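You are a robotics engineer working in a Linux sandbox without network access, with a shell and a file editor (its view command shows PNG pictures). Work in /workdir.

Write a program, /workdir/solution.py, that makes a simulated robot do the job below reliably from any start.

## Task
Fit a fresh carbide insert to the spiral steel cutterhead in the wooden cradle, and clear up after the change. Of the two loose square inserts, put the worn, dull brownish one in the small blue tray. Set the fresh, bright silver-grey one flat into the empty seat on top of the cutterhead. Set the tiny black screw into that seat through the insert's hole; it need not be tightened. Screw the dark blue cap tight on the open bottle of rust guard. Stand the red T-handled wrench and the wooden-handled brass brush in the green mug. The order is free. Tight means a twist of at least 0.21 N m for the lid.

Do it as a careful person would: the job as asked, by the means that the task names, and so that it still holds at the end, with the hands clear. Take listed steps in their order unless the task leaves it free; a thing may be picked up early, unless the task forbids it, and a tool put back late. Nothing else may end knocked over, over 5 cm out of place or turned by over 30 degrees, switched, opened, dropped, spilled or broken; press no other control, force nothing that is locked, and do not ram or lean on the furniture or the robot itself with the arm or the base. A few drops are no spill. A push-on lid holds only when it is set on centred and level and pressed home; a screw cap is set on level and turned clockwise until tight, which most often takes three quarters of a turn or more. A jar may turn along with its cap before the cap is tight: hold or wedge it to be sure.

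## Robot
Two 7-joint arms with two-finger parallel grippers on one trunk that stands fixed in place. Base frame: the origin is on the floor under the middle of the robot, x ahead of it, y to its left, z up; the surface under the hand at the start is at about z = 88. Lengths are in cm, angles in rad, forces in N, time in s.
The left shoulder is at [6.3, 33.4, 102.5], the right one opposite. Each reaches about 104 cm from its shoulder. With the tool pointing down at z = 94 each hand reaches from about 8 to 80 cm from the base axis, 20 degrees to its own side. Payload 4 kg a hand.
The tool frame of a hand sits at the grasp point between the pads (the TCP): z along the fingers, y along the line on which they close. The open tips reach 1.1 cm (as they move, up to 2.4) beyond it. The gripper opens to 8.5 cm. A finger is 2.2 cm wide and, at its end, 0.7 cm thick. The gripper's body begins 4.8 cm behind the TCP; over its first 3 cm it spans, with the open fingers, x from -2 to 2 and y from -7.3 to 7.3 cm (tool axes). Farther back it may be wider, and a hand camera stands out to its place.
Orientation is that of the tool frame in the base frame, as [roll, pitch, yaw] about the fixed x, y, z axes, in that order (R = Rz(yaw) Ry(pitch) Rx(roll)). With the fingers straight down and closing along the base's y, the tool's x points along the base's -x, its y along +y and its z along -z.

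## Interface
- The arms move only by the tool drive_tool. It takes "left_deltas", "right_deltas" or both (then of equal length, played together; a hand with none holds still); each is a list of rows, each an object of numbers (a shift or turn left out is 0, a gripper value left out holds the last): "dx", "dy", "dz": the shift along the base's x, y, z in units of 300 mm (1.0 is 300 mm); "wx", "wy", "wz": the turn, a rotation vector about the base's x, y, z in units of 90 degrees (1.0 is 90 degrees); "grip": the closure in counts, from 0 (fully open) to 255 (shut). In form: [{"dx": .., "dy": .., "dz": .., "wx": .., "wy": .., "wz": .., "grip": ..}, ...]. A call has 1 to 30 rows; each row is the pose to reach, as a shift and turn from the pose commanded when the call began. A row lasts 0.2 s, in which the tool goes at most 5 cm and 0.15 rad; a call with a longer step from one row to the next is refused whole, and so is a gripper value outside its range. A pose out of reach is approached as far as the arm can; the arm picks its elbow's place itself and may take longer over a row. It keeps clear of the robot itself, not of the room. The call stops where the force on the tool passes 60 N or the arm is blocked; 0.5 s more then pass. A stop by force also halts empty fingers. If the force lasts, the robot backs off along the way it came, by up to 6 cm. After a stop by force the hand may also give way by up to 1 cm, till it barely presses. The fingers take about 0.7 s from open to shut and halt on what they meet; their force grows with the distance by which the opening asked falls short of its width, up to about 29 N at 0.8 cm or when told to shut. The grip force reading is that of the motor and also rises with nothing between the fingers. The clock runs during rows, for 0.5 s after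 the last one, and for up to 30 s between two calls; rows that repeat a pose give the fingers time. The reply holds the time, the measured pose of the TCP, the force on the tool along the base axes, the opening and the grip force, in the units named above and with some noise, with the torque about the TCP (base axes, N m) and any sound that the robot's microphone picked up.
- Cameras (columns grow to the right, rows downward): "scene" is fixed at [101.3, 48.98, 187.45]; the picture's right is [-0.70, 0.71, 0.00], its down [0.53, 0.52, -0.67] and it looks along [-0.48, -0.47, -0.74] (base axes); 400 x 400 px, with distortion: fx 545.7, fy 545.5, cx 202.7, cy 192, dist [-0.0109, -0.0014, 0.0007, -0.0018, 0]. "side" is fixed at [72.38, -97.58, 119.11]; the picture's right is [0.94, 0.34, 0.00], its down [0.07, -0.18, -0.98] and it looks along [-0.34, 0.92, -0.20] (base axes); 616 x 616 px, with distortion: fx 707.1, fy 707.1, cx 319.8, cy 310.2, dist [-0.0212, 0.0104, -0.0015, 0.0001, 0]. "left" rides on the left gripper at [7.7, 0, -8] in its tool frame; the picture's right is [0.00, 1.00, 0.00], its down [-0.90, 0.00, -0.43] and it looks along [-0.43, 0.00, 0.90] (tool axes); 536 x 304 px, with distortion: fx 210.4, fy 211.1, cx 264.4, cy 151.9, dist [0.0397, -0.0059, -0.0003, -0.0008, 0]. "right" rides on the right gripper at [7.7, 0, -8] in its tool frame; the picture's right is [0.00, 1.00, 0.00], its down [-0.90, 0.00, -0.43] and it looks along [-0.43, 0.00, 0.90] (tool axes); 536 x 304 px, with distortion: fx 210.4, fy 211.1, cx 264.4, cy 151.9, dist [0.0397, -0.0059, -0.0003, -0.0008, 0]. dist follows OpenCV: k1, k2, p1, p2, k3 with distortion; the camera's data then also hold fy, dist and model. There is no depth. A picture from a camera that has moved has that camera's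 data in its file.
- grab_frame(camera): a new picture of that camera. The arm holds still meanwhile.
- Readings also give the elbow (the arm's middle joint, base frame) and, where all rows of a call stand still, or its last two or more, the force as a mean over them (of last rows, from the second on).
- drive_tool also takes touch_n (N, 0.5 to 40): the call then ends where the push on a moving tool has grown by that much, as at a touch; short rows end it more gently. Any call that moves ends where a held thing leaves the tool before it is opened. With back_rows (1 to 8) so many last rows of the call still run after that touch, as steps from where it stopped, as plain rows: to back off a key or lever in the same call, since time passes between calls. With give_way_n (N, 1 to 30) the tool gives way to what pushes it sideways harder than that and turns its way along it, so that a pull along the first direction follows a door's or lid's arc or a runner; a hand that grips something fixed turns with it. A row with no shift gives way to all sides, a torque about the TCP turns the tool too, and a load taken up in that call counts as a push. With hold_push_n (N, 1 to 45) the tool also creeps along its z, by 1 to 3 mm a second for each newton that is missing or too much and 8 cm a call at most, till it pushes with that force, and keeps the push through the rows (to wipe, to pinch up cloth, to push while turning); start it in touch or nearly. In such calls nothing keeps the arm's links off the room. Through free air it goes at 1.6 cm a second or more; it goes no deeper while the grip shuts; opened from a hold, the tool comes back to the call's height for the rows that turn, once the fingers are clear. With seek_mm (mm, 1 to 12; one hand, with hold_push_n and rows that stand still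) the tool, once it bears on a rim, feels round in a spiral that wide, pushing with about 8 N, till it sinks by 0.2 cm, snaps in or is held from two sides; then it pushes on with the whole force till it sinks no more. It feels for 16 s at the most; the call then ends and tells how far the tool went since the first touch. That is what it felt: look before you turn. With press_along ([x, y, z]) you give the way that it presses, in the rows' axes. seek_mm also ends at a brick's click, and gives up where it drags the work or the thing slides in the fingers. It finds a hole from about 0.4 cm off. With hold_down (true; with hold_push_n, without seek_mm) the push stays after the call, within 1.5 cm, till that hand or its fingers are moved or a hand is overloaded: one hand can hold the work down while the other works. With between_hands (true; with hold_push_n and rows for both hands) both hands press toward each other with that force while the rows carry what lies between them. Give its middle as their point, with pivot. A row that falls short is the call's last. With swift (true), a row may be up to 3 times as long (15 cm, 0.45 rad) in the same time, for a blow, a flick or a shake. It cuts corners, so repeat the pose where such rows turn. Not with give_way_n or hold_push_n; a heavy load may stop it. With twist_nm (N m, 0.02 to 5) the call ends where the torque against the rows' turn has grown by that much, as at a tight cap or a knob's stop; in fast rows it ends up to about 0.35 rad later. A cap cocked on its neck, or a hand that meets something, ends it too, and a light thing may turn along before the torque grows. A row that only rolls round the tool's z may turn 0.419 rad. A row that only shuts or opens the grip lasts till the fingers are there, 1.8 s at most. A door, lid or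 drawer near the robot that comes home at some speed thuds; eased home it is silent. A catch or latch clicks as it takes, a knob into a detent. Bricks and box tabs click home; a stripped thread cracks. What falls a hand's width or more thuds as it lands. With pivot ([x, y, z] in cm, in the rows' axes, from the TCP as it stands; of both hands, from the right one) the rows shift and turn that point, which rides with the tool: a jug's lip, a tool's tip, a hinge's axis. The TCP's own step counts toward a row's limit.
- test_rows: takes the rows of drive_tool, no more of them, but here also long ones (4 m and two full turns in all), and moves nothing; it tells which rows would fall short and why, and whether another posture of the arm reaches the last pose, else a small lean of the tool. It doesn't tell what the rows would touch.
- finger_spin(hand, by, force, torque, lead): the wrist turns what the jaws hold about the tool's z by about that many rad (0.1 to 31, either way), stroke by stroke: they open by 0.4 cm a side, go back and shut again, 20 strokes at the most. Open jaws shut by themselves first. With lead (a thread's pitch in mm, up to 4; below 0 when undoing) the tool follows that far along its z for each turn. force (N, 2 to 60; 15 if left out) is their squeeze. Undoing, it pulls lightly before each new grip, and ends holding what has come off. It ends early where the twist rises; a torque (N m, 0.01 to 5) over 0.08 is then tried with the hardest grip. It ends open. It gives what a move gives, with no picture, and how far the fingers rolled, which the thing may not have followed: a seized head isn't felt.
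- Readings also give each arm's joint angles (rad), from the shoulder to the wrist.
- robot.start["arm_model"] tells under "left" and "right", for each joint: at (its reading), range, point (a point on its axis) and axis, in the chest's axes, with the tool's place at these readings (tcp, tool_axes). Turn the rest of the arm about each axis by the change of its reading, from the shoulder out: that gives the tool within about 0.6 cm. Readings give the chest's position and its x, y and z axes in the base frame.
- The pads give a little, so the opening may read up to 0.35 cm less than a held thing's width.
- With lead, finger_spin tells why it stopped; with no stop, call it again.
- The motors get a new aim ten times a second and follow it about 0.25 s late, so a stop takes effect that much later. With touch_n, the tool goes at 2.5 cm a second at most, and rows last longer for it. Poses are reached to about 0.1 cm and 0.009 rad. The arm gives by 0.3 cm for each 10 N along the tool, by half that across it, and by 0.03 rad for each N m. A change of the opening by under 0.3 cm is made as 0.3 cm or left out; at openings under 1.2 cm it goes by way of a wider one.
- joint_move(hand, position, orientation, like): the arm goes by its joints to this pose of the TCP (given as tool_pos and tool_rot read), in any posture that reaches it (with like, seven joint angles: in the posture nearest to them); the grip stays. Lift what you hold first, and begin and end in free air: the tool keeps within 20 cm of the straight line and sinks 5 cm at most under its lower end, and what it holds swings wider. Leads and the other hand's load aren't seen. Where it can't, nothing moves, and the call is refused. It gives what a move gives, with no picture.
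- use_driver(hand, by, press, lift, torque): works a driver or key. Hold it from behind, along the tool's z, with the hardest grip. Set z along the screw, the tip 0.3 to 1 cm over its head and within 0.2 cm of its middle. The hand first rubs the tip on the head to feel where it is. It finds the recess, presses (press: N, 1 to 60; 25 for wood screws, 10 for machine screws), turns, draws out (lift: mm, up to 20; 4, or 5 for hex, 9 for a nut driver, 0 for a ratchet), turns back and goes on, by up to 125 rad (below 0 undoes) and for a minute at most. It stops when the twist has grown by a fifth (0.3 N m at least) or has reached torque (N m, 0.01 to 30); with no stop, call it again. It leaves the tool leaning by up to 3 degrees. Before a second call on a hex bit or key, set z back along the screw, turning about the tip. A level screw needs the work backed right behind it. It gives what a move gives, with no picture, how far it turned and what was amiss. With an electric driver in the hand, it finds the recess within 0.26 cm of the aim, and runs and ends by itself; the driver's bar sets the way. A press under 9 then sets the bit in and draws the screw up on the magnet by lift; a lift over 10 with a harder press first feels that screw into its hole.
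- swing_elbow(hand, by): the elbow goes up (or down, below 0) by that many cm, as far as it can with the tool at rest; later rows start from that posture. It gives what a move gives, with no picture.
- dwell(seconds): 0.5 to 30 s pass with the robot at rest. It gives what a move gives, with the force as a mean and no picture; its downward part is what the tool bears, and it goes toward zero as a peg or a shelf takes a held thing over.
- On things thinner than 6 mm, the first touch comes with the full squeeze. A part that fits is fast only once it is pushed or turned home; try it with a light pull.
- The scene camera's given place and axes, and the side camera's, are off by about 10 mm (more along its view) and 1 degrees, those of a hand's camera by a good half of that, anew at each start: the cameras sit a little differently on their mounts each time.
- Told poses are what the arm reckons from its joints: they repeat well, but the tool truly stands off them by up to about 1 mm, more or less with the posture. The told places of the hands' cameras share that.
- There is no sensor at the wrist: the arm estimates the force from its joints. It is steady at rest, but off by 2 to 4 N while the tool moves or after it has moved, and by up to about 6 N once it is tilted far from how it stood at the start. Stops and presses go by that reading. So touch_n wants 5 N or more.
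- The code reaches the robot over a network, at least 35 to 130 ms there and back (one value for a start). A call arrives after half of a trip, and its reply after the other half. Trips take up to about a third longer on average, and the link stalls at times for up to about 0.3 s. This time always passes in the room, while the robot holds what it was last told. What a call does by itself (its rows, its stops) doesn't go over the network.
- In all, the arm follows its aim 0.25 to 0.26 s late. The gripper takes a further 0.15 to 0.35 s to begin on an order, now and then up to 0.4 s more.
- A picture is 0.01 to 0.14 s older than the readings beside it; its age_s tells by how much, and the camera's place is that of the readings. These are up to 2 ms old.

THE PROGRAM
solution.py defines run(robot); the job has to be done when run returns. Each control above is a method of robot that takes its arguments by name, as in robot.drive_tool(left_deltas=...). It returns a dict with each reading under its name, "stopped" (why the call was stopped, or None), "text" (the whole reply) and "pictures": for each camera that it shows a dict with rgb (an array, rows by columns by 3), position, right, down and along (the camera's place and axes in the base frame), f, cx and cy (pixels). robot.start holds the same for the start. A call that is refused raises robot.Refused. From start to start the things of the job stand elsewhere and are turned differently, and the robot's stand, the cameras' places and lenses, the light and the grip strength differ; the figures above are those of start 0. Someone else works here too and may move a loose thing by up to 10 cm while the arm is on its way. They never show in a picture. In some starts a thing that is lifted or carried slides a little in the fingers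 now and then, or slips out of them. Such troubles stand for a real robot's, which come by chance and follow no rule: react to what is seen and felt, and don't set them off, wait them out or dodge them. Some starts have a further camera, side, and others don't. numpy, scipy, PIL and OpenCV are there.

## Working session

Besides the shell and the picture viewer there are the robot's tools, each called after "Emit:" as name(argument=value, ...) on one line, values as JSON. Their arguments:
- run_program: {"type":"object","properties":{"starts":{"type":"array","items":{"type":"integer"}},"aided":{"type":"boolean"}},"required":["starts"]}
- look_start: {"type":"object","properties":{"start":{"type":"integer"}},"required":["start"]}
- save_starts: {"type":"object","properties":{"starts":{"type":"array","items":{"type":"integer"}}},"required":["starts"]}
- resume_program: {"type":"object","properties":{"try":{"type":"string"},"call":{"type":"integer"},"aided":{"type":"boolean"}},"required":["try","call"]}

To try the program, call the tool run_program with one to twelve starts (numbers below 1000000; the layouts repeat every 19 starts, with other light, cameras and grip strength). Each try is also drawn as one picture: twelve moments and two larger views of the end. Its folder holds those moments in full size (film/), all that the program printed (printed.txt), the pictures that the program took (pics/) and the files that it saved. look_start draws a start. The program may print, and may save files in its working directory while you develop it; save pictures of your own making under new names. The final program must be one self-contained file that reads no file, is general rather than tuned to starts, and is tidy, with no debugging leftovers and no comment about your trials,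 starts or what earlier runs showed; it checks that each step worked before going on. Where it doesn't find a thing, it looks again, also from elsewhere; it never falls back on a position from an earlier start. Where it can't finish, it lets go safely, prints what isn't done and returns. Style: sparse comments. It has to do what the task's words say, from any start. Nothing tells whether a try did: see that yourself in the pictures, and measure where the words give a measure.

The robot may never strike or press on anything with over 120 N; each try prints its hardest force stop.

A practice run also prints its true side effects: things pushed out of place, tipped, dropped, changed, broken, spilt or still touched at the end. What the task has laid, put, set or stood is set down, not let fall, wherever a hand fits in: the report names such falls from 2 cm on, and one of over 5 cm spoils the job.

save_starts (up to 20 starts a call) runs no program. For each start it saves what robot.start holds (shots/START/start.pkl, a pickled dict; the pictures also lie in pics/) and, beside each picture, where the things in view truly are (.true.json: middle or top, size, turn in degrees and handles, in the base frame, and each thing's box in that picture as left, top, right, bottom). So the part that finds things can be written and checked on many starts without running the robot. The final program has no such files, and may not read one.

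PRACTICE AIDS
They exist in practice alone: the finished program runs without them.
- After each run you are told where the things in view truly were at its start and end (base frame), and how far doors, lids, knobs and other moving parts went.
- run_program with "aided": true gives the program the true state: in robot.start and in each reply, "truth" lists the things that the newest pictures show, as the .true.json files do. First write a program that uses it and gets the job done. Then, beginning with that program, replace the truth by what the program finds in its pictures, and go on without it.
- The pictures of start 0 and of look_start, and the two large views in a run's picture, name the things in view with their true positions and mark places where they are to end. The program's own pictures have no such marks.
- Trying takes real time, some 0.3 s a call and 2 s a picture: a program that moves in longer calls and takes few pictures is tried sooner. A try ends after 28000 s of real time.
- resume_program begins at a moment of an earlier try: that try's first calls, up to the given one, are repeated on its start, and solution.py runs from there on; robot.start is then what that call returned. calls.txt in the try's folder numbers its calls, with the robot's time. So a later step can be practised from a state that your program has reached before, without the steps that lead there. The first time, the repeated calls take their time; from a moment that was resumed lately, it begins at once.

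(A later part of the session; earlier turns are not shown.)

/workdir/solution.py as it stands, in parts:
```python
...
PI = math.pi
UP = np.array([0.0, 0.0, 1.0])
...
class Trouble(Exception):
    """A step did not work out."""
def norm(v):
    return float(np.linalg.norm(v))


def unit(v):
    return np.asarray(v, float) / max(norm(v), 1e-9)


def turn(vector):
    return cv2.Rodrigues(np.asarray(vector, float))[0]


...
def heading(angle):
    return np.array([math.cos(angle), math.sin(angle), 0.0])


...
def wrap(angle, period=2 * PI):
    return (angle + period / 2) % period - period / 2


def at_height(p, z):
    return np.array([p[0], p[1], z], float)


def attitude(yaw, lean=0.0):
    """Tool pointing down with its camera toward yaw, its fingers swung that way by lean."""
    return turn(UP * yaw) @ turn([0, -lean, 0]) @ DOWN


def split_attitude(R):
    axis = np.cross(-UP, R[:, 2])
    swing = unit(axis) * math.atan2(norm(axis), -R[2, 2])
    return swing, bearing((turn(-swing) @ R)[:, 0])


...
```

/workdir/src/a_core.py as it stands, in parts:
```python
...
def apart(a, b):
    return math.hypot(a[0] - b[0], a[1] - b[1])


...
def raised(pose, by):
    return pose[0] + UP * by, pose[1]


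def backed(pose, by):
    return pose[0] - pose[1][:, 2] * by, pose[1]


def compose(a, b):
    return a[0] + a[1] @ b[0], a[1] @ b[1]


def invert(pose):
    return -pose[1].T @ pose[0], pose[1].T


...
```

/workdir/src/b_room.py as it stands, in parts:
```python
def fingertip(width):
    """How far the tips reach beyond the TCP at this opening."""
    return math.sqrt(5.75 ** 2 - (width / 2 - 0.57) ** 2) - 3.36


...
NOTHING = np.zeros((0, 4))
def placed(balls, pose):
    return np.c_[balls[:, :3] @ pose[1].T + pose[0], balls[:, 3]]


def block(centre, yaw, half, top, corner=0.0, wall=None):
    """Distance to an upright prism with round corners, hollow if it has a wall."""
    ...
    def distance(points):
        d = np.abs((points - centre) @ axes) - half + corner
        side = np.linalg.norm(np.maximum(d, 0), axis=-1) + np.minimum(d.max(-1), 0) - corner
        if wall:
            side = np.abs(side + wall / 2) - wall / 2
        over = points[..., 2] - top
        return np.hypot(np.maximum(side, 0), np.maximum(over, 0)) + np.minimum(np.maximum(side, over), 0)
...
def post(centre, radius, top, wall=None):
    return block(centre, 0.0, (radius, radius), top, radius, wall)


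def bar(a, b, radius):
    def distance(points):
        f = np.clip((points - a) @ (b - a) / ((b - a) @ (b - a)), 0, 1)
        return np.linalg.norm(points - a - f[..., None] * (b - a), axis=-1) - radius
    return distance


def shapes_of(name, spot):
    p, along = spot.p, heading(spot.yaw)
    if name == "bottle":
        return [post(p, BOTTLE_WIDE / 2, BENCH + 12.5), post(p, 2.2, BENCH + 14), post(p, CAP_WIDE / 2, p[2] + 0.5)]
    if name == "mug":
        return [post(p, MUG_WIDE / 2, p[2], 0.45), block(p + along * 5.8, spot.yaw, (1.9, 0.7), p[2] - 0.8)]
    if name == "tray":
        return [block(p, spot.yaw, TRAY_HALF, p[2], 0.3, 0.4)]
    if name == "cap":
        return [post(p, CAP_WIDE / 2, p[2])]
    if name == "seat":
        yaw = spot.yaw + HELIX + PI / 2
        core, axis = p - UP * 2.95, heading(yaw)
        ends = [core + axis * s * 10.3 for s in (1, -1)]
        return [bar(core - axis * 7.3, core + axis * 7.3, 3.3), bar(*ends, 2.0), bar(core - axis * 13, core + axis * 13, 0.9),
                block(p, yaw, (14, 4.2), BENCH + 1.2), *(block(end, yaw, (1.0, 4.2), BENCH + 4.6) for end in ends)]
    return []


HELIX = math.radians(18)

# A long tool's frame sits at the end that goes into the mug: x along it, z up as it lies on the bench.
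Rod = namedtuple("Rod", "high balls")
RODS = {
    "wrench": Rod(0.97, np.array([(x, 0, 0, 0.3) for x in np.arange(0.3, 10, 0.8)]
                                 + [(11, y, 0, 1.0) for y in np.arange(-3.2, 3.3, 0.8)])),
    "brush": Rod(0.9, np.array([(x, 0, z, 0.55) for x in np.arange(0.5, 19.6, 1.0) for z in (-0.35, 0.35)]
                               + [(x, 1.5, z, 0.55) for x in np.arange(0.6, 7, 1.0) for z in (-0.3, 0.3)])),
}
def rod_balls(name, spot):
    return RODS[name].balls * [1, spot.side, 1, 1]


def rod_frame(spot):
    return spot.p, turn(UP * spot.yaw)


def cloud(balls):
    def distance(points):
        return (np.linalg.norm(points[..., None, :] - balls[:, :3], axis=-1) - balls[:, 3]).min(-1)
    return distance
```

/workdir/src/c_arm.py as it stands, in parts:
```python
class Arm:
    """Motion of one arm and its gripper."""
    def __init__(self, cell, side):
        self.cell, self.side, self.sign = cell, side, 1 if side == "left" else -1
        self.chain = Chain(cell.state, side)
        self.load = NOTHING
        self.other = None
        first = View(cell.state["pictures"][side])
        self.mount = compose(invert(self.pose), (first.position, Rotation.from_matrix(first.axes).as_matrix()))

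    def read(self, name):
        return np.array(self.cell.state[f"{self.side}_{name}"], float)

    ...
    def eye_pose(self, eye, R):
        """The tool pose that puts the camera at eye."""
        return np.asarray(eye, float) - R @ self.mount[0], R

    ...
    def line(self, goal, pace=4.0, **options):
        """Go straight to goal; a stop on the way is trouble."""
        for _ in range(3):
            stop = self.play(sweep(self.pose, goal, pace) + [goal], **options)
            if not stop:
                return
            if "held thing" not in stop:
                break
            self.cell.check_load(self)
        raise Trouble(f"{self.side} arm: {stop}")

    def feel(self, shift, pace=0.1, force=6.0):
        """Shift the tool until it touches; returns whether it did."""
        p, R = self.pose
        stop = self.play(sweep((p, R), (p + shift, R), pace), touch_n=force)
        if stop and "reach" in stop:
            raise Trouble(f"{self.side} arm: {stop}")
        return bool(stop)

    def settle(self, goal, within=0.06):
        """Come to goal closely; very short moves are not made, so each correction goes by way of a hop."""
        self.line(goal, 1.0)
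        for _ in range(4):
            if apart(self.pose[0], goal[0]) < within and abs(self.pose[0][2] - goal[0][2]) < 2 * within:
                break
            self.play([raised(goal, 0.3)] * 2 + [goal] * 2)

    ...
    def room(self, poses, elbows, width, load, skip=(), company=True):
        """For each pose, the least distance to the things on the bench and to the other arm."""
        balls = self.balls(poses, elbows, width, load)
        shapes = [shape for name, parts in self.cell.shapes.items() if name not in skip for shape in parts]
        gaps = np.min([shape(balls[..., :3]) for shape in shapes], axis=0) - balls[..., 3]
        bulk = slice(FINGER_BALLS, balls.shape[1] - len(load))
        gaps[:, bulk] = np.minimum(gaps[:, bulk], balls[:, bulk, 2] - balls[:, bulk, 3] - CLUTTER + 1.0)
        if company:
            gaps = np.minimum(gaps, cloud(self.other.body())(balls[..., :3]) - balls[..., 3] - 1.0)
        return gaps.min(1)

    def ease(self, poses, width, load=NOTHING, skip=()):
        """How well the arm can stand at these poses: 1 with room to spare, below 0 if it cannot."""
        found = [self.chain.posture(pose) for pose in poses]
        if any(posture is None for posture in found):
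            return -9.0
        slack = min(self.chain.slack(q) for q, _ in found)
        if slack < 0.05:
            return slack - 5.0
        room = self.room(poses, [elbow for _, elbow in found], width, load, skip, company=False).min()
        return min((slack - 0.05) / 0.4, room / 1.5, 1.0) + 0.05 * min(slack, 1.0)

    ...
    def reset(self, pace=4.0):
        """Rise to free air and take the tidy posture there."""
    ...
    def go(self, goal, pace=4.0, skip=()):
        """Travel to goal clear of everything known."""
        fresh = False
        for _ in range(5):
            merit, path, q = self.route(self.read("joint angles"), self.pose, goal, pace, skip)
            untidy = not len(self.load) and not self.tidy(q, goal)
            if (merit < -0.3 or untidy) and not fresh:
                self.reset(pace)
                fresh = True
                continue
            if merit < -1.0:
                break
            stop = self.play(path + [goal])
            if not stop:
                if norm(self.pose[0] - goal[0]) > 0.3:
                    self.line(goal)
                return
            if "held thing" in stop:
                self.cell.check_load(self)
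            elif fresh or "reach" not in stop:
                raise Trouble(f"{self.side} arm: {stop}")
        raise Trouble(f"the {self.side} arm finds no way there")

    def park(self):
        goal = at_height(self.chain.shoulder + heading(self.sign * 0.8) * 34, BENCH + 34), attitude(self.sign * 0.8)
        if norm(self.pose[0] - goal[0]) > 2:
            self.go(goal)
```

View /workdir/view/a.png

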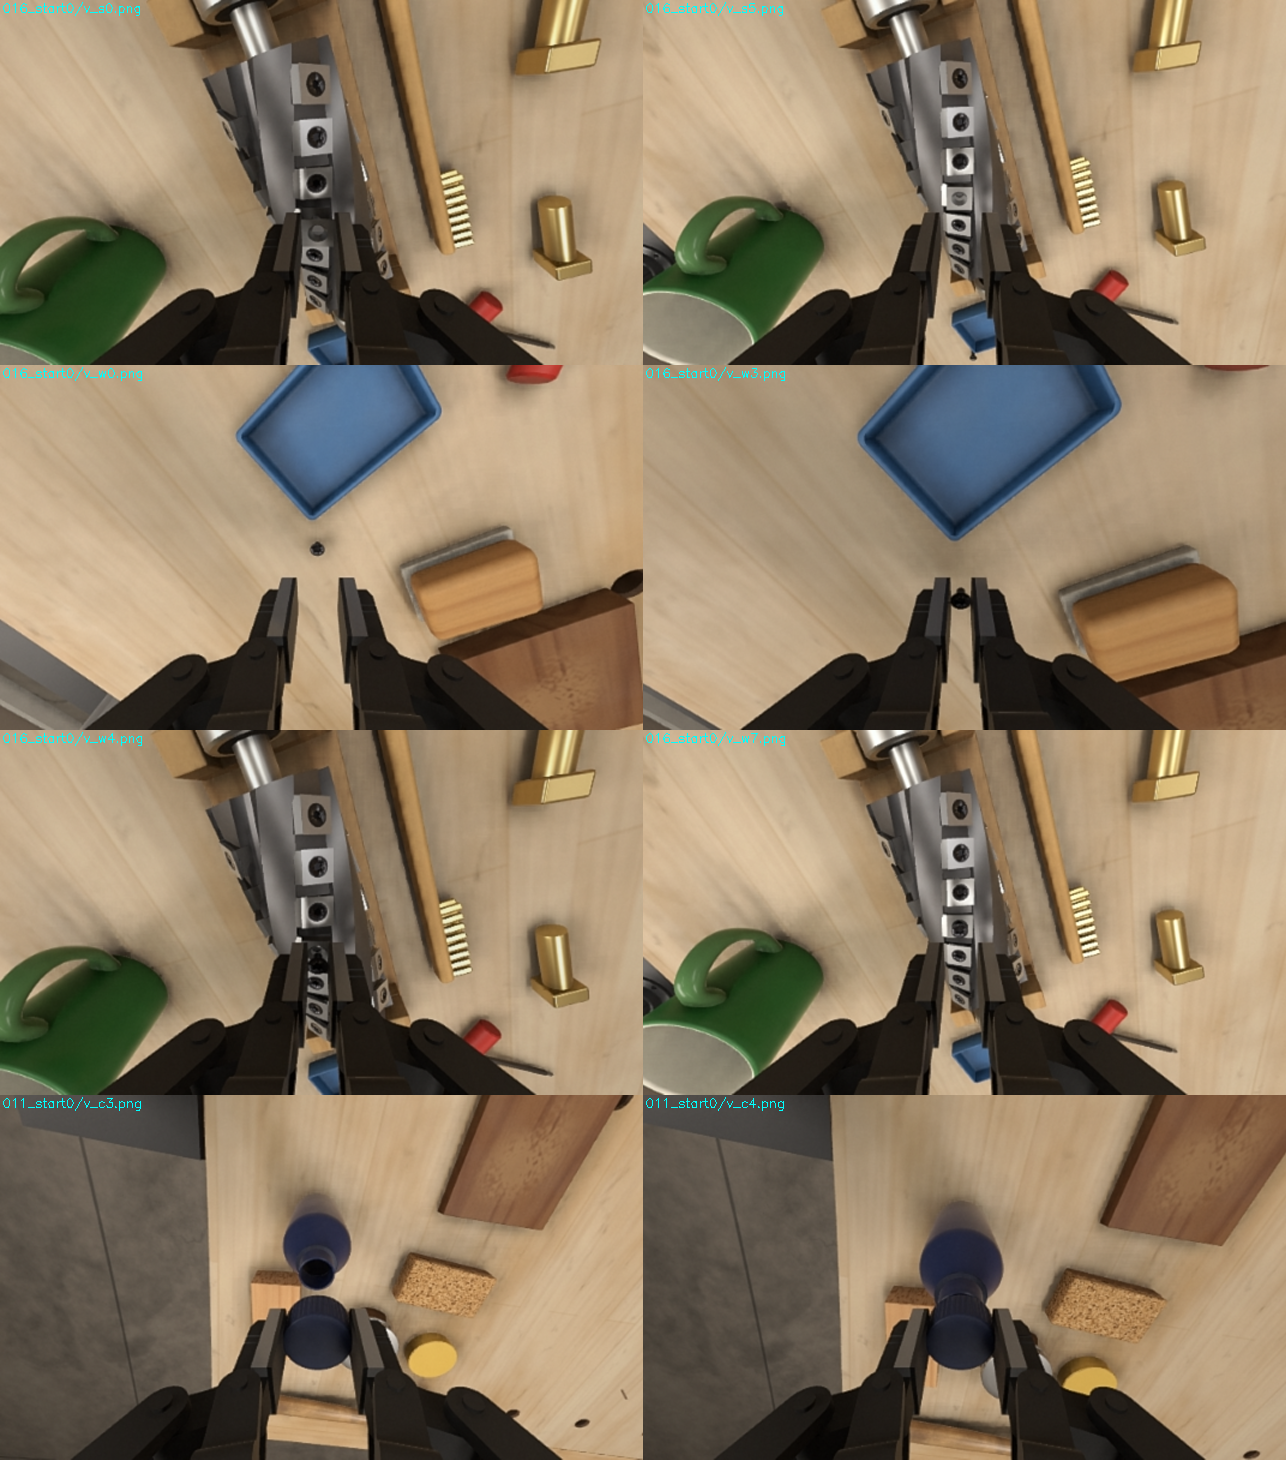

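```bash
cd /workdir; cat > src/d_view.py <<'E'


class View:
    """A picture with the pose of its camera."""

    def __init__(self, picture, arm=None):
        self.rgb = np.ascontiguousarray(picture["rgb"])
        self.focal = np.array([picture["f"], picture.get("fy", picture["f"])], float)
        self.middle = np.array([picture["cx"], picture["cy"]], float)
        self.dist = np.array(picture.get("dist", np.zeros(5)), float)
        self.position = np.array(picture["position"], float)
        self.axes = np.array([picture["right"], picture["down"], picture["along"]], float).T
        self.tool = self.opening = None
        if arm:
            self.tool, self.opening = arm.pose, arm.opening
            self.mount(arm.mount)

    def mount(self, mount):
        self.position, self.axes = compose(self.tool, mount)

    def distort(self, x, y):
        k1, k2, p1, p2, k3 = self.dist
        r2 = np.minimum(x * x + y * y, 3.0)
        gain = 1 + r2 * (k1 + r2 * (k2 + r2 * k3))
        return (x * gain + 2 * p1 * x * y + p2 * (r2 + 2 * x * x),
                y * gain + 2 * p2 * x * y + p1 * (r2 + 2 * y * y))

    def project(self, points):
        c = (np.asarray(points, float) - self.position) @ self.axes
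        depth = np.maximum(c[..., 2], 1e-2)
        return np.stack(self.distort(c[..., 0] / depth, c[..., 1] / depth), -1) * self.focal + self.middle

    def rays(self, pixels):
        goal = (np.asarray(pixels, float) - self.middle) / self.focal
        xy = goal
        for _ in range(6):
            xy = xy + goal - np.stack(self.distort(xy[..., 0], xy[..., 1]), -1)
        return np.concatenate([xy, np.ones_like(xy[..., :1])], -1) @ self.axes.T

    def hit(self, pixels, z):
        rays = self.rays(pixels)
        return self.position + rays * ((z - self.position[2]) / np.minimum(rays[..., 2:], -1e-3))
E
cat > src/f_cell.py <<'E'


class Cell:
    """The robot and what it knows of the bench."""

    def __init__(self, robot):
        self.robot, self.state = robot, dict(robot.start)
        self.arms = right, left = Arm(self, "right"), Arm(self, "left")
        right.other, left.other = left, right
        self.spots = {}
        self.shapes = {"robot": [post(arm.chain.shoulder, 6.0, arm.chain.shoulder[2] + 5) for arm in self.arms]}

    def call(self, name, **arguments):
        reply = getattr(self.robot, name)(**arguments)
        if "time_s" in reply:
            self.state.update(reply)
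        return reply

    def note(self, name, spot):
        self.spots[name], self.shapes[name] = spot, shapes_of(name, spot)
        return spot

    def forget(self, name):
        self.spots.pop(name, None)
        self.shapes.pop(name, None)

    def sweep_bench(self, arm):
        views = []
        arm.other.park()
        for i, (x, y) in enumerate(((36, 48), (60, 38), (36, 26), (62, 16), (36, 4), (60, -4))):
            if i % 3 == 0:
                arm.grip(2.3 if i else WIDE)
            arm.go(arm.eye_pose([x, y * arm.sign, BENCH + 33], attitude(-arm.sign * PI / 2, 0.44)))
            views.append(arm.look())
        return views

    def survey(self):
        for arm in self.arms:
            arm.reset()
        self.digest({arm: self.sweep_bench(arm) for arm in self.arms[::-1]})

    def find(self, name):
        if name not in self.spots:
            self.search(name)
        return self.spots[name]

    def check_load(self, arm):
        """Where the held thing sits in the fingers; its loss is trouble."""
        name = arm.held.name
        seen = self.in_hand(name, arm)
        if seen is None:
            self.lost[name] = arm.pose[0]
            arm.held, arm.load = None, NOTHING
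            raise Trouble(f"the {name} slipped out")
        return seen
E
cat > src/g_job.py <<'E'


Plan = namedtuple("Plan", "score arm pose width direct name spot")
TIPS_DOWN = BENCH + 2.38
OPENINGS = {"worn": 2.3, "fresh": 2.3, "screw": 1.9, "cap": 4.6}


def best(options):
    return max(options, key=lambda option: option[0])


def rod_grasps(name, spot):
    """Ways to grip a lying tool: (TCP pose in its frame, opening, whether it can be stood up from there)."""
    def grasp(point, R, width, thick):
        corners = np.array([(x, y, fingertip(thick) - 0.4) for x in (-0.7, 0.7) for y in (-1, 1)]) * [1, width / 2 + 0.7, 1]
        low = (corners @ R[2]).min() - 0.4
        return np.array(point) + R[:, 2] * (0.2 - RODS[name].high - low) / R[2, 2], R

    for flip in (0, PI):
        if name == "wrench":
            for tilt, roll in product((0.55, 0.4, 0.25), (0, 0.15, -0.15)):
                R = turn([roll, 0, 0]) @ turn([0, tilt, 0]) @ attitude(flip)
                yield grasp((7.0, 0, 0), R, 2.0, 0.55), 2.0, True
            for tilt in (0, -0.3, -0.6):
                yield grasp((7.0, 0, 0), turn([0, tilt, 0]) @ attitude(flip), 2.0, 0.55), 2.0, False
            for y, tilt in product((-2.4, 2.4), (0, 0.35, -0.35, 0.65, -0.65)):
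                yield grasp((11, y, 0), turn([tilt, 0, 0]) @ attitude(flip + PI / 2), 3.6, 2.0), 3.6, False
        else:
            for x, tilt, roll in product((14.5, 17.5), (0.3, 0.0), (0, 0.2, -0.2)):
                R = turn([roll, 0, 0]) @ turn([0, tilt, 0]) @ attitude(flip)
                yield grasp((x, 0, 0), R, 2.3, 1.1), 2.3, True


def rod_stands(name, mug, facing):
    """Frames of a tool standing in the mug, taken from the side that faces this way."""
    upright = np.array([UP, np.cross(-heading(facing), UP), -heading(facing)]).T
    if name == "wrench":
        ways = [(0, lean, foot) for lean, foot in ((0.38, 1.9), (0.3, 1.2), (0.2, 0.3))]
    else:
        ways = [(toward, lean, foot) for toward in (0, PI / 2, -PI / 2, PI) for lean, foot in ((0.15, -0.2), (0.25, 0.8))]
    for toward, lean, foot in ways:
        out = heading(facing + toward)
        yield at_height(mug.p - out * foot, BENCH + MUG_FLOOR + 0.2), turn(np.cross(UP, out) * lean) @ upright


class Job(Cell):
    """The steps of the job."""

    def __init__(self, robot):
        super().__init__(robot)
        self.lost = {}

    def goal_poses(self, name):
        """Tool poses at which a small thing can be set into its place."""
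        if name == "worn":
            tray = self.find("tray")
            return [(at_height(tray.p, TIPS_DOWN + 0.3), attitude(tray.yaw + a)) for a in around(8)]
        if name == "cap":
            return [(self.find("bottle").p + UP * 2, attitude(a)) for a in around(8)]
        seat = self.find("seat")
        return [(seat.p + UP * 2.6, attitude(seat.yaw + a)) for a in (PI / 2, -PI / 2)]

    def goal_pose(self, name, arm):
        skip = {"worn": "tray", "cap": "bottle"}.get(name, "seat"), name
        return best((arm.ease([pose, raised(pose, 4)], OPENINGS[name], skip=skip), pose) for pose in self.goal_poses(name))

    def plan_small(self, name, spot):
        plans, width = [], OPENINGS[name]
        for arm in self.arms:
            there = self.goal_pose(name, arm)[0]
            if name == "cap":
                there = min(there, self.plan_hold(arm.other)[0])
            for yaw in spot.yaw + around(4 if name in ("worn", "fresh") else 16):
                pose = at_height(spot.p, TIPS_DOWN), attitude(yaw)
                here = arm.ease([pose, raised(pose, 5)], width, skip=(name,))
                score = here + 0.5 * min(there, 1.1) if there > -1 else here - 1.5
                plans.append(Plan(score, arm, pose, width, there > -1, name, spot))
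        return best(plans)

    def plan_hold(self, arm):
        bottle = self.find("bottle")
        poses = [(at_height(bottle.p, BENCH + high), attitude(yaw, PI / 2 - slant))
                 for yaw in around(24) for high, slant in ((7.5, 0.25), (7.0, 0.42))]
        return best((arm.ease([pose, backed(pose, 6), backed(pose, 11)], WIDE, skip=("bottle", "cap"), want=2.5), pose)
                    for pose in poses)

    def plan_stand(self, name, arm, grip, balls):
        """The best tool pose for standing up a tool that is held at grip (the TCP in its frame)."""
        mug, load = self.find("mug"), placed(balls, invert(grip))
        options = []
        for facing in around(16):
            for rank, frame in enumerate(rod_stands(name, mug, facing)):
                pose = compose(frame, grip)
                ease = arm.ease([pose], 2.0, load, (name,), want=0.7)
                if ease > 0:
                    ease = min(ease, arm.ease([raised(pose, 5), raised(pose, 11)], 2.0, load, (name,), want=0.7),
                               arm.ease([backed(pose, 3), backed(pose, 7)], 2.0, skip=(name,), want=0.7))
                options.append((ease, pose))
        return best(options)

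    def plan_rod(self, name, spot):
        plans = []
        for arm, (grip, width, direct) in product(self.arms, rod_grasps(name, spot)):
            pose = compose(rod_frame(spot), grip)
            ease = arm.ease([pose, backed(pose, 3), raised(backed(pose, 3), 3)], width, skip=(name,), want=1.0)
            plans.append(Plan(ease, arm, pose, width, direct, name, spot))
        plans.sort(key=lambda plan: -plan.score)
        options = [plans[0]._replace(score=plans[0].score - 1.5, direct=False)]
        for plan in [plan for plan in plans if plan.direct and plan.score > 0][:12]:
            grip = compose(invert(rod_frame(spot)), plan.pose)
            options.append(plan._replace(score=min(plan.score, self.plan_stand(name, plan.arm, grip, rod_balls(name, spot))[0])))
            if options[-1].score > 0.8:
                break
        return best(options)

    def plan(self, name, spot):
        return (self.plan_rod if name in RODS else self.plan_small)(name, spot)

    def approach(self, name):
        """Bring a hand close over a thing, looking again as it comes; returns the plan to grip it."""
        for _ in range(6):
            plan = self.plan(name, self.find(name))
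            if plan.score < -2.2:
                break
            arm = plan.arm
            grip = compose(invert(rod_frame(plan.spot)), plan.pose)
            arm.other.park()
            arm.grip(plan.width)
            arm.go(raised(backed(plan.pose, 3), 2.5))
            for high in (3.0, 1.8):
                seen = self.sight(name, arm)
                if seen is None or apart(seen.p, plan.spot.p) > 1.2:
                    break
                seen = seen._replace(yaw=plan.spot.yaw + wrap(seen.yaw - plan.spot.yaw, SYMMETRY[name]))
                if abs(seen.yaw - plan.spot.yaw) > 0.3:
                    break
                plan = plan._replace(spot=seen, pose=compose(rod_frame(seen), grip))
                if high < 2:
                    return plan
                arm.line(backed(plan.pose, 2.0), 1.5)
            arm.line(raised(arm.pose, 3))
        raise Trouble(f"no way to get at the {name}")

    def squeeze_lightly(self, arm, size, ask, least, **options):
        """Close on a tiny part with little force: a hard grip shoots it out."""
        for _ in range(7):
            arm.grip(size + 0.4, 4, **options)
            arm.grip(ask, 4, **options)
            if least < arm.squeeze < 12:
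                return
            ask += 0.02 if arm.squeeze >= 12 else -0.02

    def take(self, name):
        """Grip a thing and lift it a little; returns the plan it is held by."""
        plan = self.approach(name)
        arm, pose = plan.arm, plan.pose
        if name in ("worn", "fresh"):
            arm.settle(raised(pose, 0.5))
            arm.feel(-UP * 1.2)
            self.squeeze_lightly(arm, INSERT_SIDE - 0.05, INSERT_SIDE - 0.08, 3.0, hold_push_n=5)
        elif name == "screw":
            arm.settle(raised(pose, 0.28))
            self.squeeze_lightly(arm, SCREW_WIDE, SCREW_WIDE - 0.1, 0.8)
        else:
            arm.settle(raised(pose, 0.25 if name == "cap" else 0.1), 0.1)
            arm.grip(0.0)
        arm.held = plan._replace(pose=(at_height(pose[0], arm.pose[0][2]), pose[1]))
        if name in RODS:
            arm.load = placed(rod_balls(name, plan.spot), compose(invert(pose), rod_frame(plan.spot)))
        self.forget(name)
        arm.line(raised(pose, 3.0), 0.5)
        self.check_load(arm)
        return arm

    def let_go(self, arm, width):
        arm.grip(width, 3)
        arm.held, arm.load = None, NOTHING

    def lay_down(self, arm, spot):
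        """Set the held thing on the bench as it lay before."""
        held = arm.held
        pose = compose(rod_frame(spot), compose(invert(rod_frame(held.spot)), held.pose))
        arm.go(raised(pose, 2.0))
        arm.line(raised(pose, 0.6), 0.7)
        arm.feel(-UP * 1.0)
        self.let_go(arm, held.width)
        arm.line(raised(backed(pose, 3), 2), 1.0)
        self.note(held.name, spot)

    def relay_spot(self, arm):
        """A bare place within this arm's reach from which the held thing can be taken to its goal."""
        held = arm.held
        grip = compose(invert(rod_frame(held.spot)), held.pose)
        body = rod_balls(held.name, held.spot) if held.name in RODS else np.array([[0, 0, 0.5, 2.0]])
        options = []
        for x, y, yaw in product(range(30, 72, 3), range(-45, 46, 3), around(8) if held.name in RODS else [held.spot.yaw]):
            spot = held.spot._replace(p=np.array([x, y, held.spot.p[2]]), yaw=yaw)
            balls = placed(body, rod_frame(spot))
            room = (self.distance(balls[:, :3]) - balls[:, 3]).min()
            if room > 1.2:
                ease = arm.ease([compose(rod_frame(spot), grip)], held.width)
                if ease > 0.3:
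                    options.append((min(room, 3.5) - 0.04 * apart(spot.p, held.spot.p), spot))
        options.sort(key=lambda option: -option[0])
        for _, spot in options:
            plan = self.plan(held.name, spot)
            if plan.direct and plan.score > 0.5:
                return spot
        raise Trouble(f"no place to hand the {held.name} on")

    def fetch(self, name):
        """Take a thing in a grip that can bring it to its goal, by way of the bench if need be."""
        for _ in range(3):
            arm = self.take(name)
            if arm.held.direct:
                return arm
            self.lay_down(arm, self.relay_spot(arm))
        raise Trouble(f"no grip brings the {name} to its place")

    def hover(self, arm, target, high):
        """Carry the held thing over its goal and see the goal there."""
        name = arm.held.name
        for _ in range(4):
            before, (ease, pose) = self.find(target), self.goal_pose(name, arm)
            if ease < -1:
                break
            arm.go(raised(pose, high))
            seen = self.sight(target, arm)
            if seen and apart(seen.p, before.p) < 1.5:
                return pose[0] + seen.p - before.p, turn(UP * wrap(seen.yaw - before.yaw, SYMMETRY[target])) @ pose[1]
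        raise Trouble(f"no way to bring the {name} to the {target}")

    def discard_worn(self):
        arm = self.fetch("worn")
        pose = self.hover(arm, "tray", 4.0)
        self.check_load(arm)
        arm.line(raised(pose, 0.7), 1.0)
        arm.feel(-UP * 1.4)
        self.let_go(arm, 2.3)
        arm.line(raised(pose, 4.0), 1.0)
        self.confirm("worn", arm)

    def fill_seat(self, name):
        arm = self.fetch(name)
        pose = self.hover(arm, "seat", 3.5)
        arm.line(raised(pose, 1.6), 1.0)
        seat, offset = self.sight("seat", arm) or self.find("seat"), self.check_load(arm)
        aim = seat.p + heading(seat.yaw) * (0.11 if name == "fresh" else 0.04) - pose[1] @ offset[0]
        above = at_height(aim, pose[0][2] + 0.55), pose[1]
        for _ in range(4):
            arm.settle(above, 0.05)
            arm.feel(-UP * 1.2, force=5.0)
            if apart(arm.pose[0], aim) < 0.09:
                break
        self.let_go(arm, 1.9 if name == "fresh" else 1.5)
        arm.line(raised(pose, 3.0), 0.7)
        self.confirm(name, arm)

    def steady_bottle(self, holder):
        """Close the free hand round the bottle, watched by the hand that hovers over it."""
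        holder.grip(WIDE)
        for _ in range(4):
            before, (ease, pose) = self.find("bottle"), self.plan_hold(holder)
            if ease < -0.5:
                break
            holder.go(backed(pose, 11))
            seen = self.sight("bottle", holder.other)
            if seen and apart(seen.p, before.p) < 1.0:
                pose = pose[0] + seen.p - before.p, pose[1]
                holder.line(pose, 1.5)
                for width in (BOTTLE_WIDE + 0.5, 0.0):
                    holder.grip(width)
                if abs(holder.opening - BOTTLE_WIDE) < 0.8:
                    return pose
                holder.grip(WIDE)
                holder.line(backed(pose, 11), 1.5)
            self.hover(holder.other, "bottle", 7.0)
        raise Trouble("no way to hold the bottle")

    def close_bottle(self):
        arm = self.fetch("cap")
        pose = self.hover(arm, "bottle", 7.0)
        hold = self.steady_bottle(arm.other)
        bottle = self.sight("bottle", arm) or self.find("bottle")
        arm.line((bottle.p + UP * 5.5, pose[1]), 1.0)
        bottle, offset = self.sight("bottle", arm) or bottle, self.check_load(arm)
        arm.settle((at_height(bottle.p - pose[1] @ offset[0], bottle.p[2] + 3.2), pose[1]), 0.08)
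        arm.feel(-UP * 2.5, 0.15)
        self.screw_on(arm)
        self.let_go(arm, 5.0)
        arm.line(raised(arm.pose, 6), 1.5)
        arm.other.grip(WIDE)
        arm.other.line(backed(hold, 11), 1.5)
        self.confirm("cap", arm)

    def screw_on(self, arm):
        for _ in range(3):
            reply = self.call("finger_spin", hand=arm.side, by=8.0, force=25, torque=0.35, lead=3.0)
            if "twist" in reply["text"]:
                break

    def stand(self, name):
        arm = self.fetch(name)
        held = arm.held
        balls = rod_balls(name, held.spot)
        for _ in range(4):
            grip = invert(self.check_load(arm))
            before, (ease, pose) = self.find("mug"), self.plan_stand(name, arm, grip, balls)
            if ease < -0.3:
                raise Trouble(f"no way to stand the {name} in the mug")
            arm.load = placed(balls, invert(grip))
            arm.go(raised(pose, 11))
            seen = self.sight("mug", arm)
            if seen and apart(seen.p, before.p) < 0.5:
                break
        self.check_load(arm)
        arm.line(raised(pose, 1.0), 1.2)
        arm.feel(-UP * 1.6, 0.15)
        self.let_go(arm, 2.0 if name == "wrench" else 4.5)
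        arm.line(backed(pose, 7), 1.0)
        self.confirm(name, arm)

    def recover(self):
        """Set down what is still held and get the hands into free air."""
        for arm in self.arms:
            if arm.held:
                arm.line(raised(arm.pose, 3), 1.0)
                self.lay_down(arm, arm.held.spot)
            else:
                arm.grip(WIDE if arm.opening > 4.5 else max(arm.opening, 2.3))
                arm.line(backed(arm.pose, 5), 1.5)

    def work(self):
        steps = {"cap": self.close_bottle, "worn": self.discard_worn, "fresh": lambda: self.fill_seat("fresh"),
                 "screw": lambda: self.fill_seat("screw"), "wrench": lambda: self.stand("wrench"),
                 "brush": lambda: self.stand("brush")}
        self.survey()
        done = set()
        for _ in range(3):
            for name, step in steps.items():
                if name in done or name == "screw" and "fresh" not in done:
                    continue
                try:
                    step()
                    done.add(name)
                except Trouble as trouble:
                    print(trouble)
                    self.recover()
        for arm in self.arms:
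            arm.park()
        return [name for name in steps if name not in done]


def run(robot):
    left = Job(robot).work()
    print(f"not done: {', '.join(left)}" if left else "all done")
E
python3 - <<'E'
import re
p='/workdir/src/c_arm.py'; s=open(p).read()
s=s.replace("        self.load = NOTHING\n        self.other = None","        self.load, self.held, self.other = NOTHING, None, None")
s=s.replace("def ease(self, poses, width, load=NOTHING, skip=()):","def ease(self, poses, width, load=NOTHING, skip=(), want=1.5):").replace("room / 1.5, 1.0)","room / want, 1.0)")
s=s.replace("""        shapes = [shape for name, parts in self.cell.shapes.items() if name not in skip for shape in parts]
        gaps = np.min([shape(balls[..., :3]) for shape in shapes], axis=0) - balls[..., 3]
""","""        gaps = self.cell.distance(balls[..., :3], skip) - balls[..., 3]
""")
s=s.replace("""            if "held thing" not in stop:
                break
            self.cell.check_load(self)""","""            if "held thing" not in stop:
                break
            if self.held:
                self.cell.check_load(self)""")
s=s.replace("""            if "held thing" in stop:
                self.cell.check_load(self)""","""            if "held thing" in stop:
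                if self.held:
                    self.cell.check_load(self)""")
s=s.replace("untidy = not len(self.load) and","untidy = not self.held and")
open(p,'w').write(s)
p='/workdir/src/f_cell.py'; s=open(p).read()
s=s.replace("    def sweep_bench(","""    def distance(self, points, skip=()):
        return np.min([shape(points) for name, parts in self.shapes.items() if name not in skip for shape in parts], axis=0)

    def sweep_bench(""")
open(p,'w').write(s)
p='/workdir/src/b_room.py'; s=open(p).read()
s=s.replace("""    if name == "seat":""","""    if name in ("worn", "fresh"):
        return [block(p, spot.yaw, (INSERT_SIDE / 2,) * 2, p[2] + 0.4)]
    if name == "screw":
        return [post(p, SCREW_WIDE / 2, p[2])]
    if name in RODS:
        return [cloud(placed(rod_balls(name, spot), rod_frame(spot)))]
    if name == "seat":""")
s=s.replace("HELIX = math.radians(18)\n","""HELIX = math.radians(18)
SYMMETRY = {"worn": PI / 2, "fresh": PI / 2, "screw": 1e-6, "cap": 1e-6, "bottle": 1e-6, "tray": PI,
            "seat": 2 * PI, "mug": 2 * PI, "wrench": 2 * PI, "brush": 2 * PI}
""")
open(p,'w').write(s)
E
cat > src/x_dev.py <<'E'
# ---- dev overlay: logging and picture collection
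import pickle,time,traceback
LOG=open('log.txt','w')
def log(*a):
    print(*[np.round(x,2) if isinstance(x,(float,np.ndarray)) else x for x in a],file=LOG,flush=True)
DEV=dict(n=0,truth={},views=[],tag='start',cell=None)
TN={'worn':'worn carbide insert','fresh':'carbide insert','screw':'insert screw','tray':'insert tray','seat':'top insert seat_top','cap':'lid','bottle':'rust guard bottle','mug':'mug','wrench':'star wrench','brush':'brass brush'}
def note_truth(r):
    new={}
    for t in r.get('truth') or []:
        k=t['name']+('_top' if 'top' in t else ''); new[k]=t
        o=DEV['truth'].get(k)
        if o and 'centre' in t and norm(np.subtract(o['centre'],t['centre']))>0.25 and (DEV['cell'] is None or TN.get(DEV.get('cur'))!=k):
            log('   !! moved',k,o['centre'],'->',t['centre'],'yaw',o['yaw'],t['yaw'],'tilt',t['tilt'])
    DEV['truth'].update(new); return new
_call=Cell.call
def call(self,name,**a):
    DEV['cell']=self
    try: r=_call(self,name,**a)
    except self.robot.Refused as e:
        log('   REFUSED',name,e); raise
    DEV['n']+=1
    DEV['new']=note_truth(r)
    if 'time_s' in r:
        odd=[l[:200] for l in r['text'].split('\n') if l.strip() and (not l.startswith(('left','right','chest','time_s')) or 'reach' in l)]
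        odd=[o.replace("; the commanded pose now lies on the row's line, as far along as the tool got",'').replace('the force on the tool changed by as much as was asked','touch') for o in odd]
        if odd and name!='grab_frame': log('   #',DEV['n'],name,r['time_s'],odd)
    return r
Cell.call=call
_look=Arm.look
def look(self):
    v=_look(self)
    import inspect
    fr=[f.function for f in inspect.stack()[1:6]]
    d={k:x for k,x in v.__dict__.items()}
    d['rgb']=cv2.imencode('.png',v.rgb)[1].tobytes()
    d.update(side=self.side,tag=DEV['tag'],calls=fr,truth=dict(DEV['truth']),seen=list(DEV['new']),n=DEV['n'],held=self.held.name if self.held else None,cur=DEV.get('cur'),index=len(DEV['views']))
    DEV['views'].append(d)
    return v
Arm.look=look
def st(a,tag):
    log(' ',tag,a.side,'#%d'%DEV['n'],'t',a.cell.state['time_s'],a.pose[0],'F',a.read('ft_force'),'open',a.opening,a.squeeze)
def tell(name):
    t=DEV['truth'].get(TN[name],{}); return {k:t[k] for k in ('centre','yaw','tilt','foot_top_z') if k in t}
def wrap_log(cls,fn,after=None):
    f=getattr(cls,fn)
    def g(self,*a,**k):
        t=time.process_time()
        try: r=f(self,*a,**k)
        except Trouble as e:
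            log('  TROUBLE in',fn,e); raise
        if after: after(self,r,a,time.process_time()-t)
        return r
    setattr(cls,fn,g)
def step_log(fn,nm=None):
    f=getattr(Job,fn)
    def g(self,*a):
        DEV['cur']=nm or a[0]; log('== step',DEV['cur'],'#%d'%DEV['n'],'t',self.state['time_s'])
        r=f(self,*a); log('   result',DEV['cur'],tell(DEV['cur'])); return r
    setattr(Job,fn,g)
step_log('close_bottle','cap');step_log('discard_worn','worn');step_log('fill_seat');step_log('stand')
def desc(pose):
    s,y=split_attitude(pose[1]); return f'{np.round(pose[0],1)} yaw {math.degrees(y):.0f} lean {math.degrees(norm(s)):.0f}'
wrap_log(Job,'approach',lambda s,r,a,t:log('  plan',r.name,r.arm.side,float(r.score),r.direct,desc(r.pose),'cpu',t))
wrap_log(Job,'take',lambda s,r,a,t:st(r,'took'))
wrap_log(Job,'relay_spot',lambda s,r,a,t:log('  relay',r.p,math.degrees(r.yaw),'cpu',t))
wrap_log(Job,'steady_bottle',lambda s,r,a,t:(log('  hold',desc(r)),st(a[0],'holding')))
wrap_log(Job,'squeeze_lightly',lambda s,r,a,t:st(a[0],'squeezed'))
wrap_log(Arm,'feel',lambda s,r,a,t:st(s,f'feel {r}'))
wrap_log(Arm,'reset',lambda s,r,a,t:log('  reset',s.side,s.read('joint angles')))
_route=Arm.route
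def route(self,q,start,goal,*a):
    r=_route(self,q,start,goal,*a)
    if r[0]<0: log('  route merit',self.side,float(r[0]),desc(start),'->',desc(goal))
    return r
Arm.route=route
_run=run
def run(robot):
    note_truth(robot.start)
    try: _run(robot)
    except Exception:
        log(traceback.format_exc()); print(traceback.format_exc()[-600:])
    finally:
        log('end #',DEV['n'],'t',DEV['cell'].state['time_s'],'cpu',time.process_time(),'views',len(DEV['views']))
        pickle.dump((DEV['views'],DEV['truth']),open('views.pkl','wb'))
E
cat > src/y_truth.py <<'E'
# ---- dev overlay: perception by truth
def true_spot(name,T=None):
    T=T or DEV['truth']
    t=T.get(TN[name])
    if t is None: return None
    c=np.array(t.get('centre',t.get('top')),float); y=math.radians(t['yaw'])
    if name in('worn','fresh'): return Spot(at_height(c,BENCH+INSERT_THICK) if c[2]<88.2 else c+UP*0.12,y)
    if name=='seat': return Spot(at_height(c+[0.04,0,0],BENCH+SEAT_HIGH),y+PI/2)
    if name=='mug':
        return Spot(at_height(c-heading(y)*1.87,BENCH+MUG_TALL),y)
    if name=='wrench': return Spot(at_height(c+heading(y+PI/2)*6,BENCH+0.97),y-PI/2)
    if name=='brush': return Spot(at_height(c+heading(y)*10-heading(y+PI/2)*0.75,BENCH+0.9),y+PI,0,-1)
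    return Spot(at_height(c,t['foot_top_z'][1]),y)
def digest(self,views):
    for n in TN:
        s=true_spot(n)
        if s: self.note(n,s)
    sh=[]
    for k,t in DEV['truth'].items():
        if k in TN.values() or 'top' in t or 'cutterhead' in k: continue
        half=np.array(t['size'][:2])/2 if t['tilt']<45 else np.array([3.3,3.3])
        sh.append(block(np.array(t['centre']),math.radians(t['yaw']),half,t['foot_top_z'][1]))
    sh.append(block(np.array([14,0,0.]),0,(10,90),89))
    self.shapes['clutter']=sh
def sight(self,name,arm):
    DEV['tag']='sight '+name; arm.look()
    if TN[name] not in DEV['new']:
        log('   (not in view)',name); self.call('grab_frame',camera='scene')
    return self.note(name,true_spot(name))
def search(self,name):
    self.call('grab_frame',camera='scene')
    for arm in self.arms: DEV['tag']='search '+name; arm.look()
    log('  search',name,tell(name))
    t=DEV['truth'][TN[name]]
    if t['foot_top_z'][0]>88.3 or t['foot_top_z'][0]<87 or (name!='brush' and t['tilt']>15): raise Trouble('lies badly')
    self.note(name,true_spot(name))
def in_hand(self,name,arm):
    DEV['tag']='hand '+name; arm.look()
    t=DEV['truth'][TN[name]]; p,R=arm.pose
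    if TN[name] not in DEV['new']: log('   (held, not in view)'); self.call('grab_frame',camera='scene'); t=DEV['truth'][TN[name]]
    c=R.T@(np.array(t['centre'])-p)
    if name in RODS:
        frame=compose(invert(arm.held.pose),rod_frame(arm.held.spot))
        exp=frame[0]+frame[1]@([6,0,0] if name=='wrench' else [10,-0.75,0])
        log('  in hand',name,'off',c-exp,'tilt',t['tilt'],'open',arm.opening)
        return frame if norm(c-exp)<2.5 else None
    log('  in hand',name,c,'tilt',t['tilt'],'open',arm.opening,arm.squeeze)
    return (c*[1,0,0],np.eye(3)) if norm(c)<3 else None
def confirm(self,name,arm):
    DEV['tag']='confirm '+name; arm.look()
    if name in RODS:
        arm.line(raised(arm.pose,8))
        m=self.spots['mug']
        for y in np.r_[around(8)]:
            pose=arm.eye_pose(m.p+UP*24-heading(y)*5,attitude(y,0.44))
            if arm.ease([pose],arm.opening)>0.7: break
        t=DEV['truth'][TN[name]]
        self.shapes[name]=[post(m.p,4.5,BENCH+(13 if name=='wrench' else 21))]
        arm.go(pose); arm.look()
        t=DEV['truth'][TN[name]]; c=np.array(t['centre'])
        if name=='wrench':
            h=np.array(t['handles'][0]) if 'handles' in t else None
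            out=unit(at_height(c-m.p,0)) if h is None else unit(at_height(h-c,0))
            log('   wrench',t, 'mug',m.p)
            lean=math.radians(90-t['tilt']); d=UP*math.cos(lean)+out*math.sin(lean)
            self.shapes[name]=[bar(c-6*d,c+5*d,0.3),bar(c+5*d-np.cross(UP,out)*3,c+5*d+np.cross(UP,out)*3,1.0)]
for f in (digest,sight,search,in_hand,confirm): setattr(Cell,f.__name__,f)
E
cat > tools/build.sh <<'E'
#!/bin/bash
# build.sh [overlay files...]
cd /workdir; cat src/[a-w]_*.py "$@" > solution.py; python3 -m py_compile solution.py && wc -l solution.py
E
chmod +x tools/build.sh; tools/build.sh src/x_dev.py src/y_truth.py; python3 -c "
import json
for t in json.load(open('/workdir/shots/0/pics/000_right.true.json'))['things']: print(t)" | head -20
```

```text
1130 solution.py
{'name': 'worn carbide insert', 'centre': [44.7, -28.6, 88.1], 'size': [1.5, 1.5, 0.2], 'yaw': 27.0, 'tilt': 0, 'foot_top_z': [88.0, 88.2], 'box': [263, 145, 274, 154]}
{'name': 'insert tray', 'centre': [50.5, -13.4, 88.8], 'size': [8.5, 6.0, 1.6], 'yaw': -170.0, 'tilt': 0, 'foot_top_z': [88.0, 89.6], 'box': [330, 155, 367, 201]}
{'name': 'carbide insert', 'centre': [44.2, -38.1, 88.1], 'size': [1.5, 1.5, 0.2], 'yaw': 96.0, 'tilt': 0, 'foot_top_z': [88.0, 88.2], 'box': [211, 143, 220, 151]}
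{'name': 'top insert seat', 'top': [52.9, 7.0, 95.2], 'size': [1.7, 1.7], 'yaw': -108.0}
{'name': 'insert screw', 'centre': [46.1, -19.1, 88.4], 'size': [1.0, 1.0, 0.8], 'yaw': 156.0, 'tilt': 0, 'foot_top_z': [88.0, 88.8], 'box': [319, 155, 323, 160]}
{'name': 'rust guard bottle', 'centre': [35.7, -49.0, 96.1], 'size': [5.8, 5.8, 16.3], 'yaw': 50.0, 'tilt': 0, 'foot_top_z': [88.0, 104.3], 'box': [31, 78, 160, 148]}
{'name': 'star wrench', 'centre': [65.6, -16.4, 88.9], 'size': [8.0, 12.0, 2.0], 'yaw': -129.0, 'tilt': 1, 'foot_top_z': [87.8, 90.0], 'box': [303, 210, 352, 251]}
{'name': 'mug', 'top': [33.8, 3.9, 88.7], 'size': [5.1, 5.1], 'yaw': 60.0}
{'name': 'brass brush', 'centre': [61.1, 6.9, 88.9], 'size': [20.0, 1.8, 2.6], 'yaw': -87.0, 'tilt': 90, 'foot_top_z': [88.0, 89.8], 'box': [398, 216, 499, 232]}
{'name': 'helical cutterhead', 'centre': [52.9, 8.0, 92.3], 'size': [25.0, 6.6, 6.5], 'yaw': -90.0, 'tilt': 0, 'foot_top_z': [89.1, 95.6], 'box': [402, 183, 540, 223]}
{'name': 'mug', 'centre': [34.7, 5.5, 92.7], 'size': [11.6, 7.8, 9.5], 'yaw': 60.0, 'tilt': 0, 'foot_top_z': [88.0, 97.5], 'handles': [[37.3, 10.1, 93.5]], 'box': [455, 55, 540, 130]}
{'name': 'lid', 'centre': [30.0, -25.0, 88.8], 'size': [3.0, 3.0, 1.6], 'yaw': -90.0, 'tilt': 0, 'foot_top_z': [88.0, 89.6], 'box': [282, 49, 305, 72]}
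{'name': 'cutterhead cradle', 'centre': [52.9, 7.0, 90.3], 'size': [28.0, 8.4, 4.6], 'yaw': -90.0, 'tilt': 0, 'foot_top_z': [88.0, 92.6], 'box': [375, 169, 540, 222]}
{'name': 'polishing block', 'centre': [53.4, -26.0, 89.6], 'size': [7.0, 5.0, 3.2], 'yaw': -5.0, 'tilt': 0, 'foot_top_z': [88.0, 91.2], 'box': [268, 173, 297, 212]}
{'name': 'walnut panel', 'centre': [55.9, -39.0, 88.9], 'size': [14.0, 12.0, 1.8], 'yaw': -90.0, 'tilt': 0, 'foot_top_z': [88.0, 89.8], 'box': [174, 174, 253, 228]}
{'name': 'bench dog', 'centre': [68.4, 11.9, 89.1], 'size': [2.5, 2.5, 6.4], 'yaw': -10.0, 'tilt': 86, 'foot_top_z': [87.7, 90.6], 'box': [434, 240, 471, 258]}
```

Emit:
run_program(starts=[0], aided=true)

```text
start 0: the program ran to its end; ended at 396 s after 228 calls; force stops 0; side effects: none; picture: runs/018_start0/film.png
truly, at the start (base frame, cm): worn carbide insert middle [44.7, -28.6, 88.1], turned 27.0 degrees; insert tray middle [50.5, -13.4, 88.8], turned -170.0 degrees; carbide insert middle [44.2, -38.1, 88.1], turned 96.0 degrees; top insert seat top [52.9, 7.0, 95.2], turned -108.0 degrees; insert screw middle [46.1, -19.1, 88.4], turned 156.0 degrees; rust guard bottle middle [35.7, -49.0, 96.1], turned 50.0 degrees; star wrench middle [65.6, -16.4, 88.9], turned -129.0 degrees; mug top [33.8, 3.9, 88.7], turned 60.0 degrees; brass brush middle [61.1, 6.9, 88.9], turned -87.0 degrees; helical cutterhead middle [52.9, 8.0, 92.3], turned -90.0 degrees; mug middle [34.7, 5.5, 92.7], turned 60.0 degrees; lid middle [30.0, -25.0, 88.8], turned -90.0 degrees; cutterhead cradle middle [52.9, 7.0, 90.3], turned -90.0 degrees; polishing block middle [53.4, -26.0, 89.6], turned -5.0 degrees; walnut panel middle [55.9, -39.0, 88.9], turned -90.0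 degrees; bench dog middle [68.4, 11.9, 89.1], turned -10.0 degrees
truly, at the end (base frame, cm): worn carbide insert middle [50.5, -13.2, 88.5], turned -80.0 degrees; insert tray middle [50.5, -13.4, 88.8], turned -170.0 degrees; carbide insert middle [53.0, 7.0, 95.4], turned -108.0 degrees; top insert seat top [52.9, 7.0, 95.2], turned -108.0 degrees; insert screw middle [52.9, 7.0, 95.6], turned 146.0 degrees; rust guard bottle middle [35.7, -48.9, 96.1], turned 47.0 degrees; star wrench middle [33.4, 4.3, 94.3], turned -140.0 degrees; mug top [33.8, 3.9, 88.7], turned 60.0 degrees; brass brush middle [60.7, 7.0, 88.9], turned -87.0 degrees; lid middle [35.7, -48.9, 103.9], turned -47.0 degrees; beech blank middle [32.4, -63.0, 90.0], turned -85.0 degrees; wax tin lid middle [45.4, -65.0, 91.6], turned -90.0 degrees; wax tin middle [45.4, -65.0, 89.9], turned -90.0 degrees; pine board middle [41.5, 74.0, 89.4], turned -90.0 degrees; sanding block middle [53.4, -55.0, 89.5], turned -5.0 degrees; low-angle block plane middle [58.4, 63.5, 90.6], turned -86.0 degrees
truly, parts that move: walnut peg slides from 0 (shut) to 20 (open) mm: 0 at the start, 0 to 0 on the way, 0 at the end
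no way to stand the brush in the mug
no way to stand the brush in the mug
no way to stand the brush in the mug
not done: brush
```

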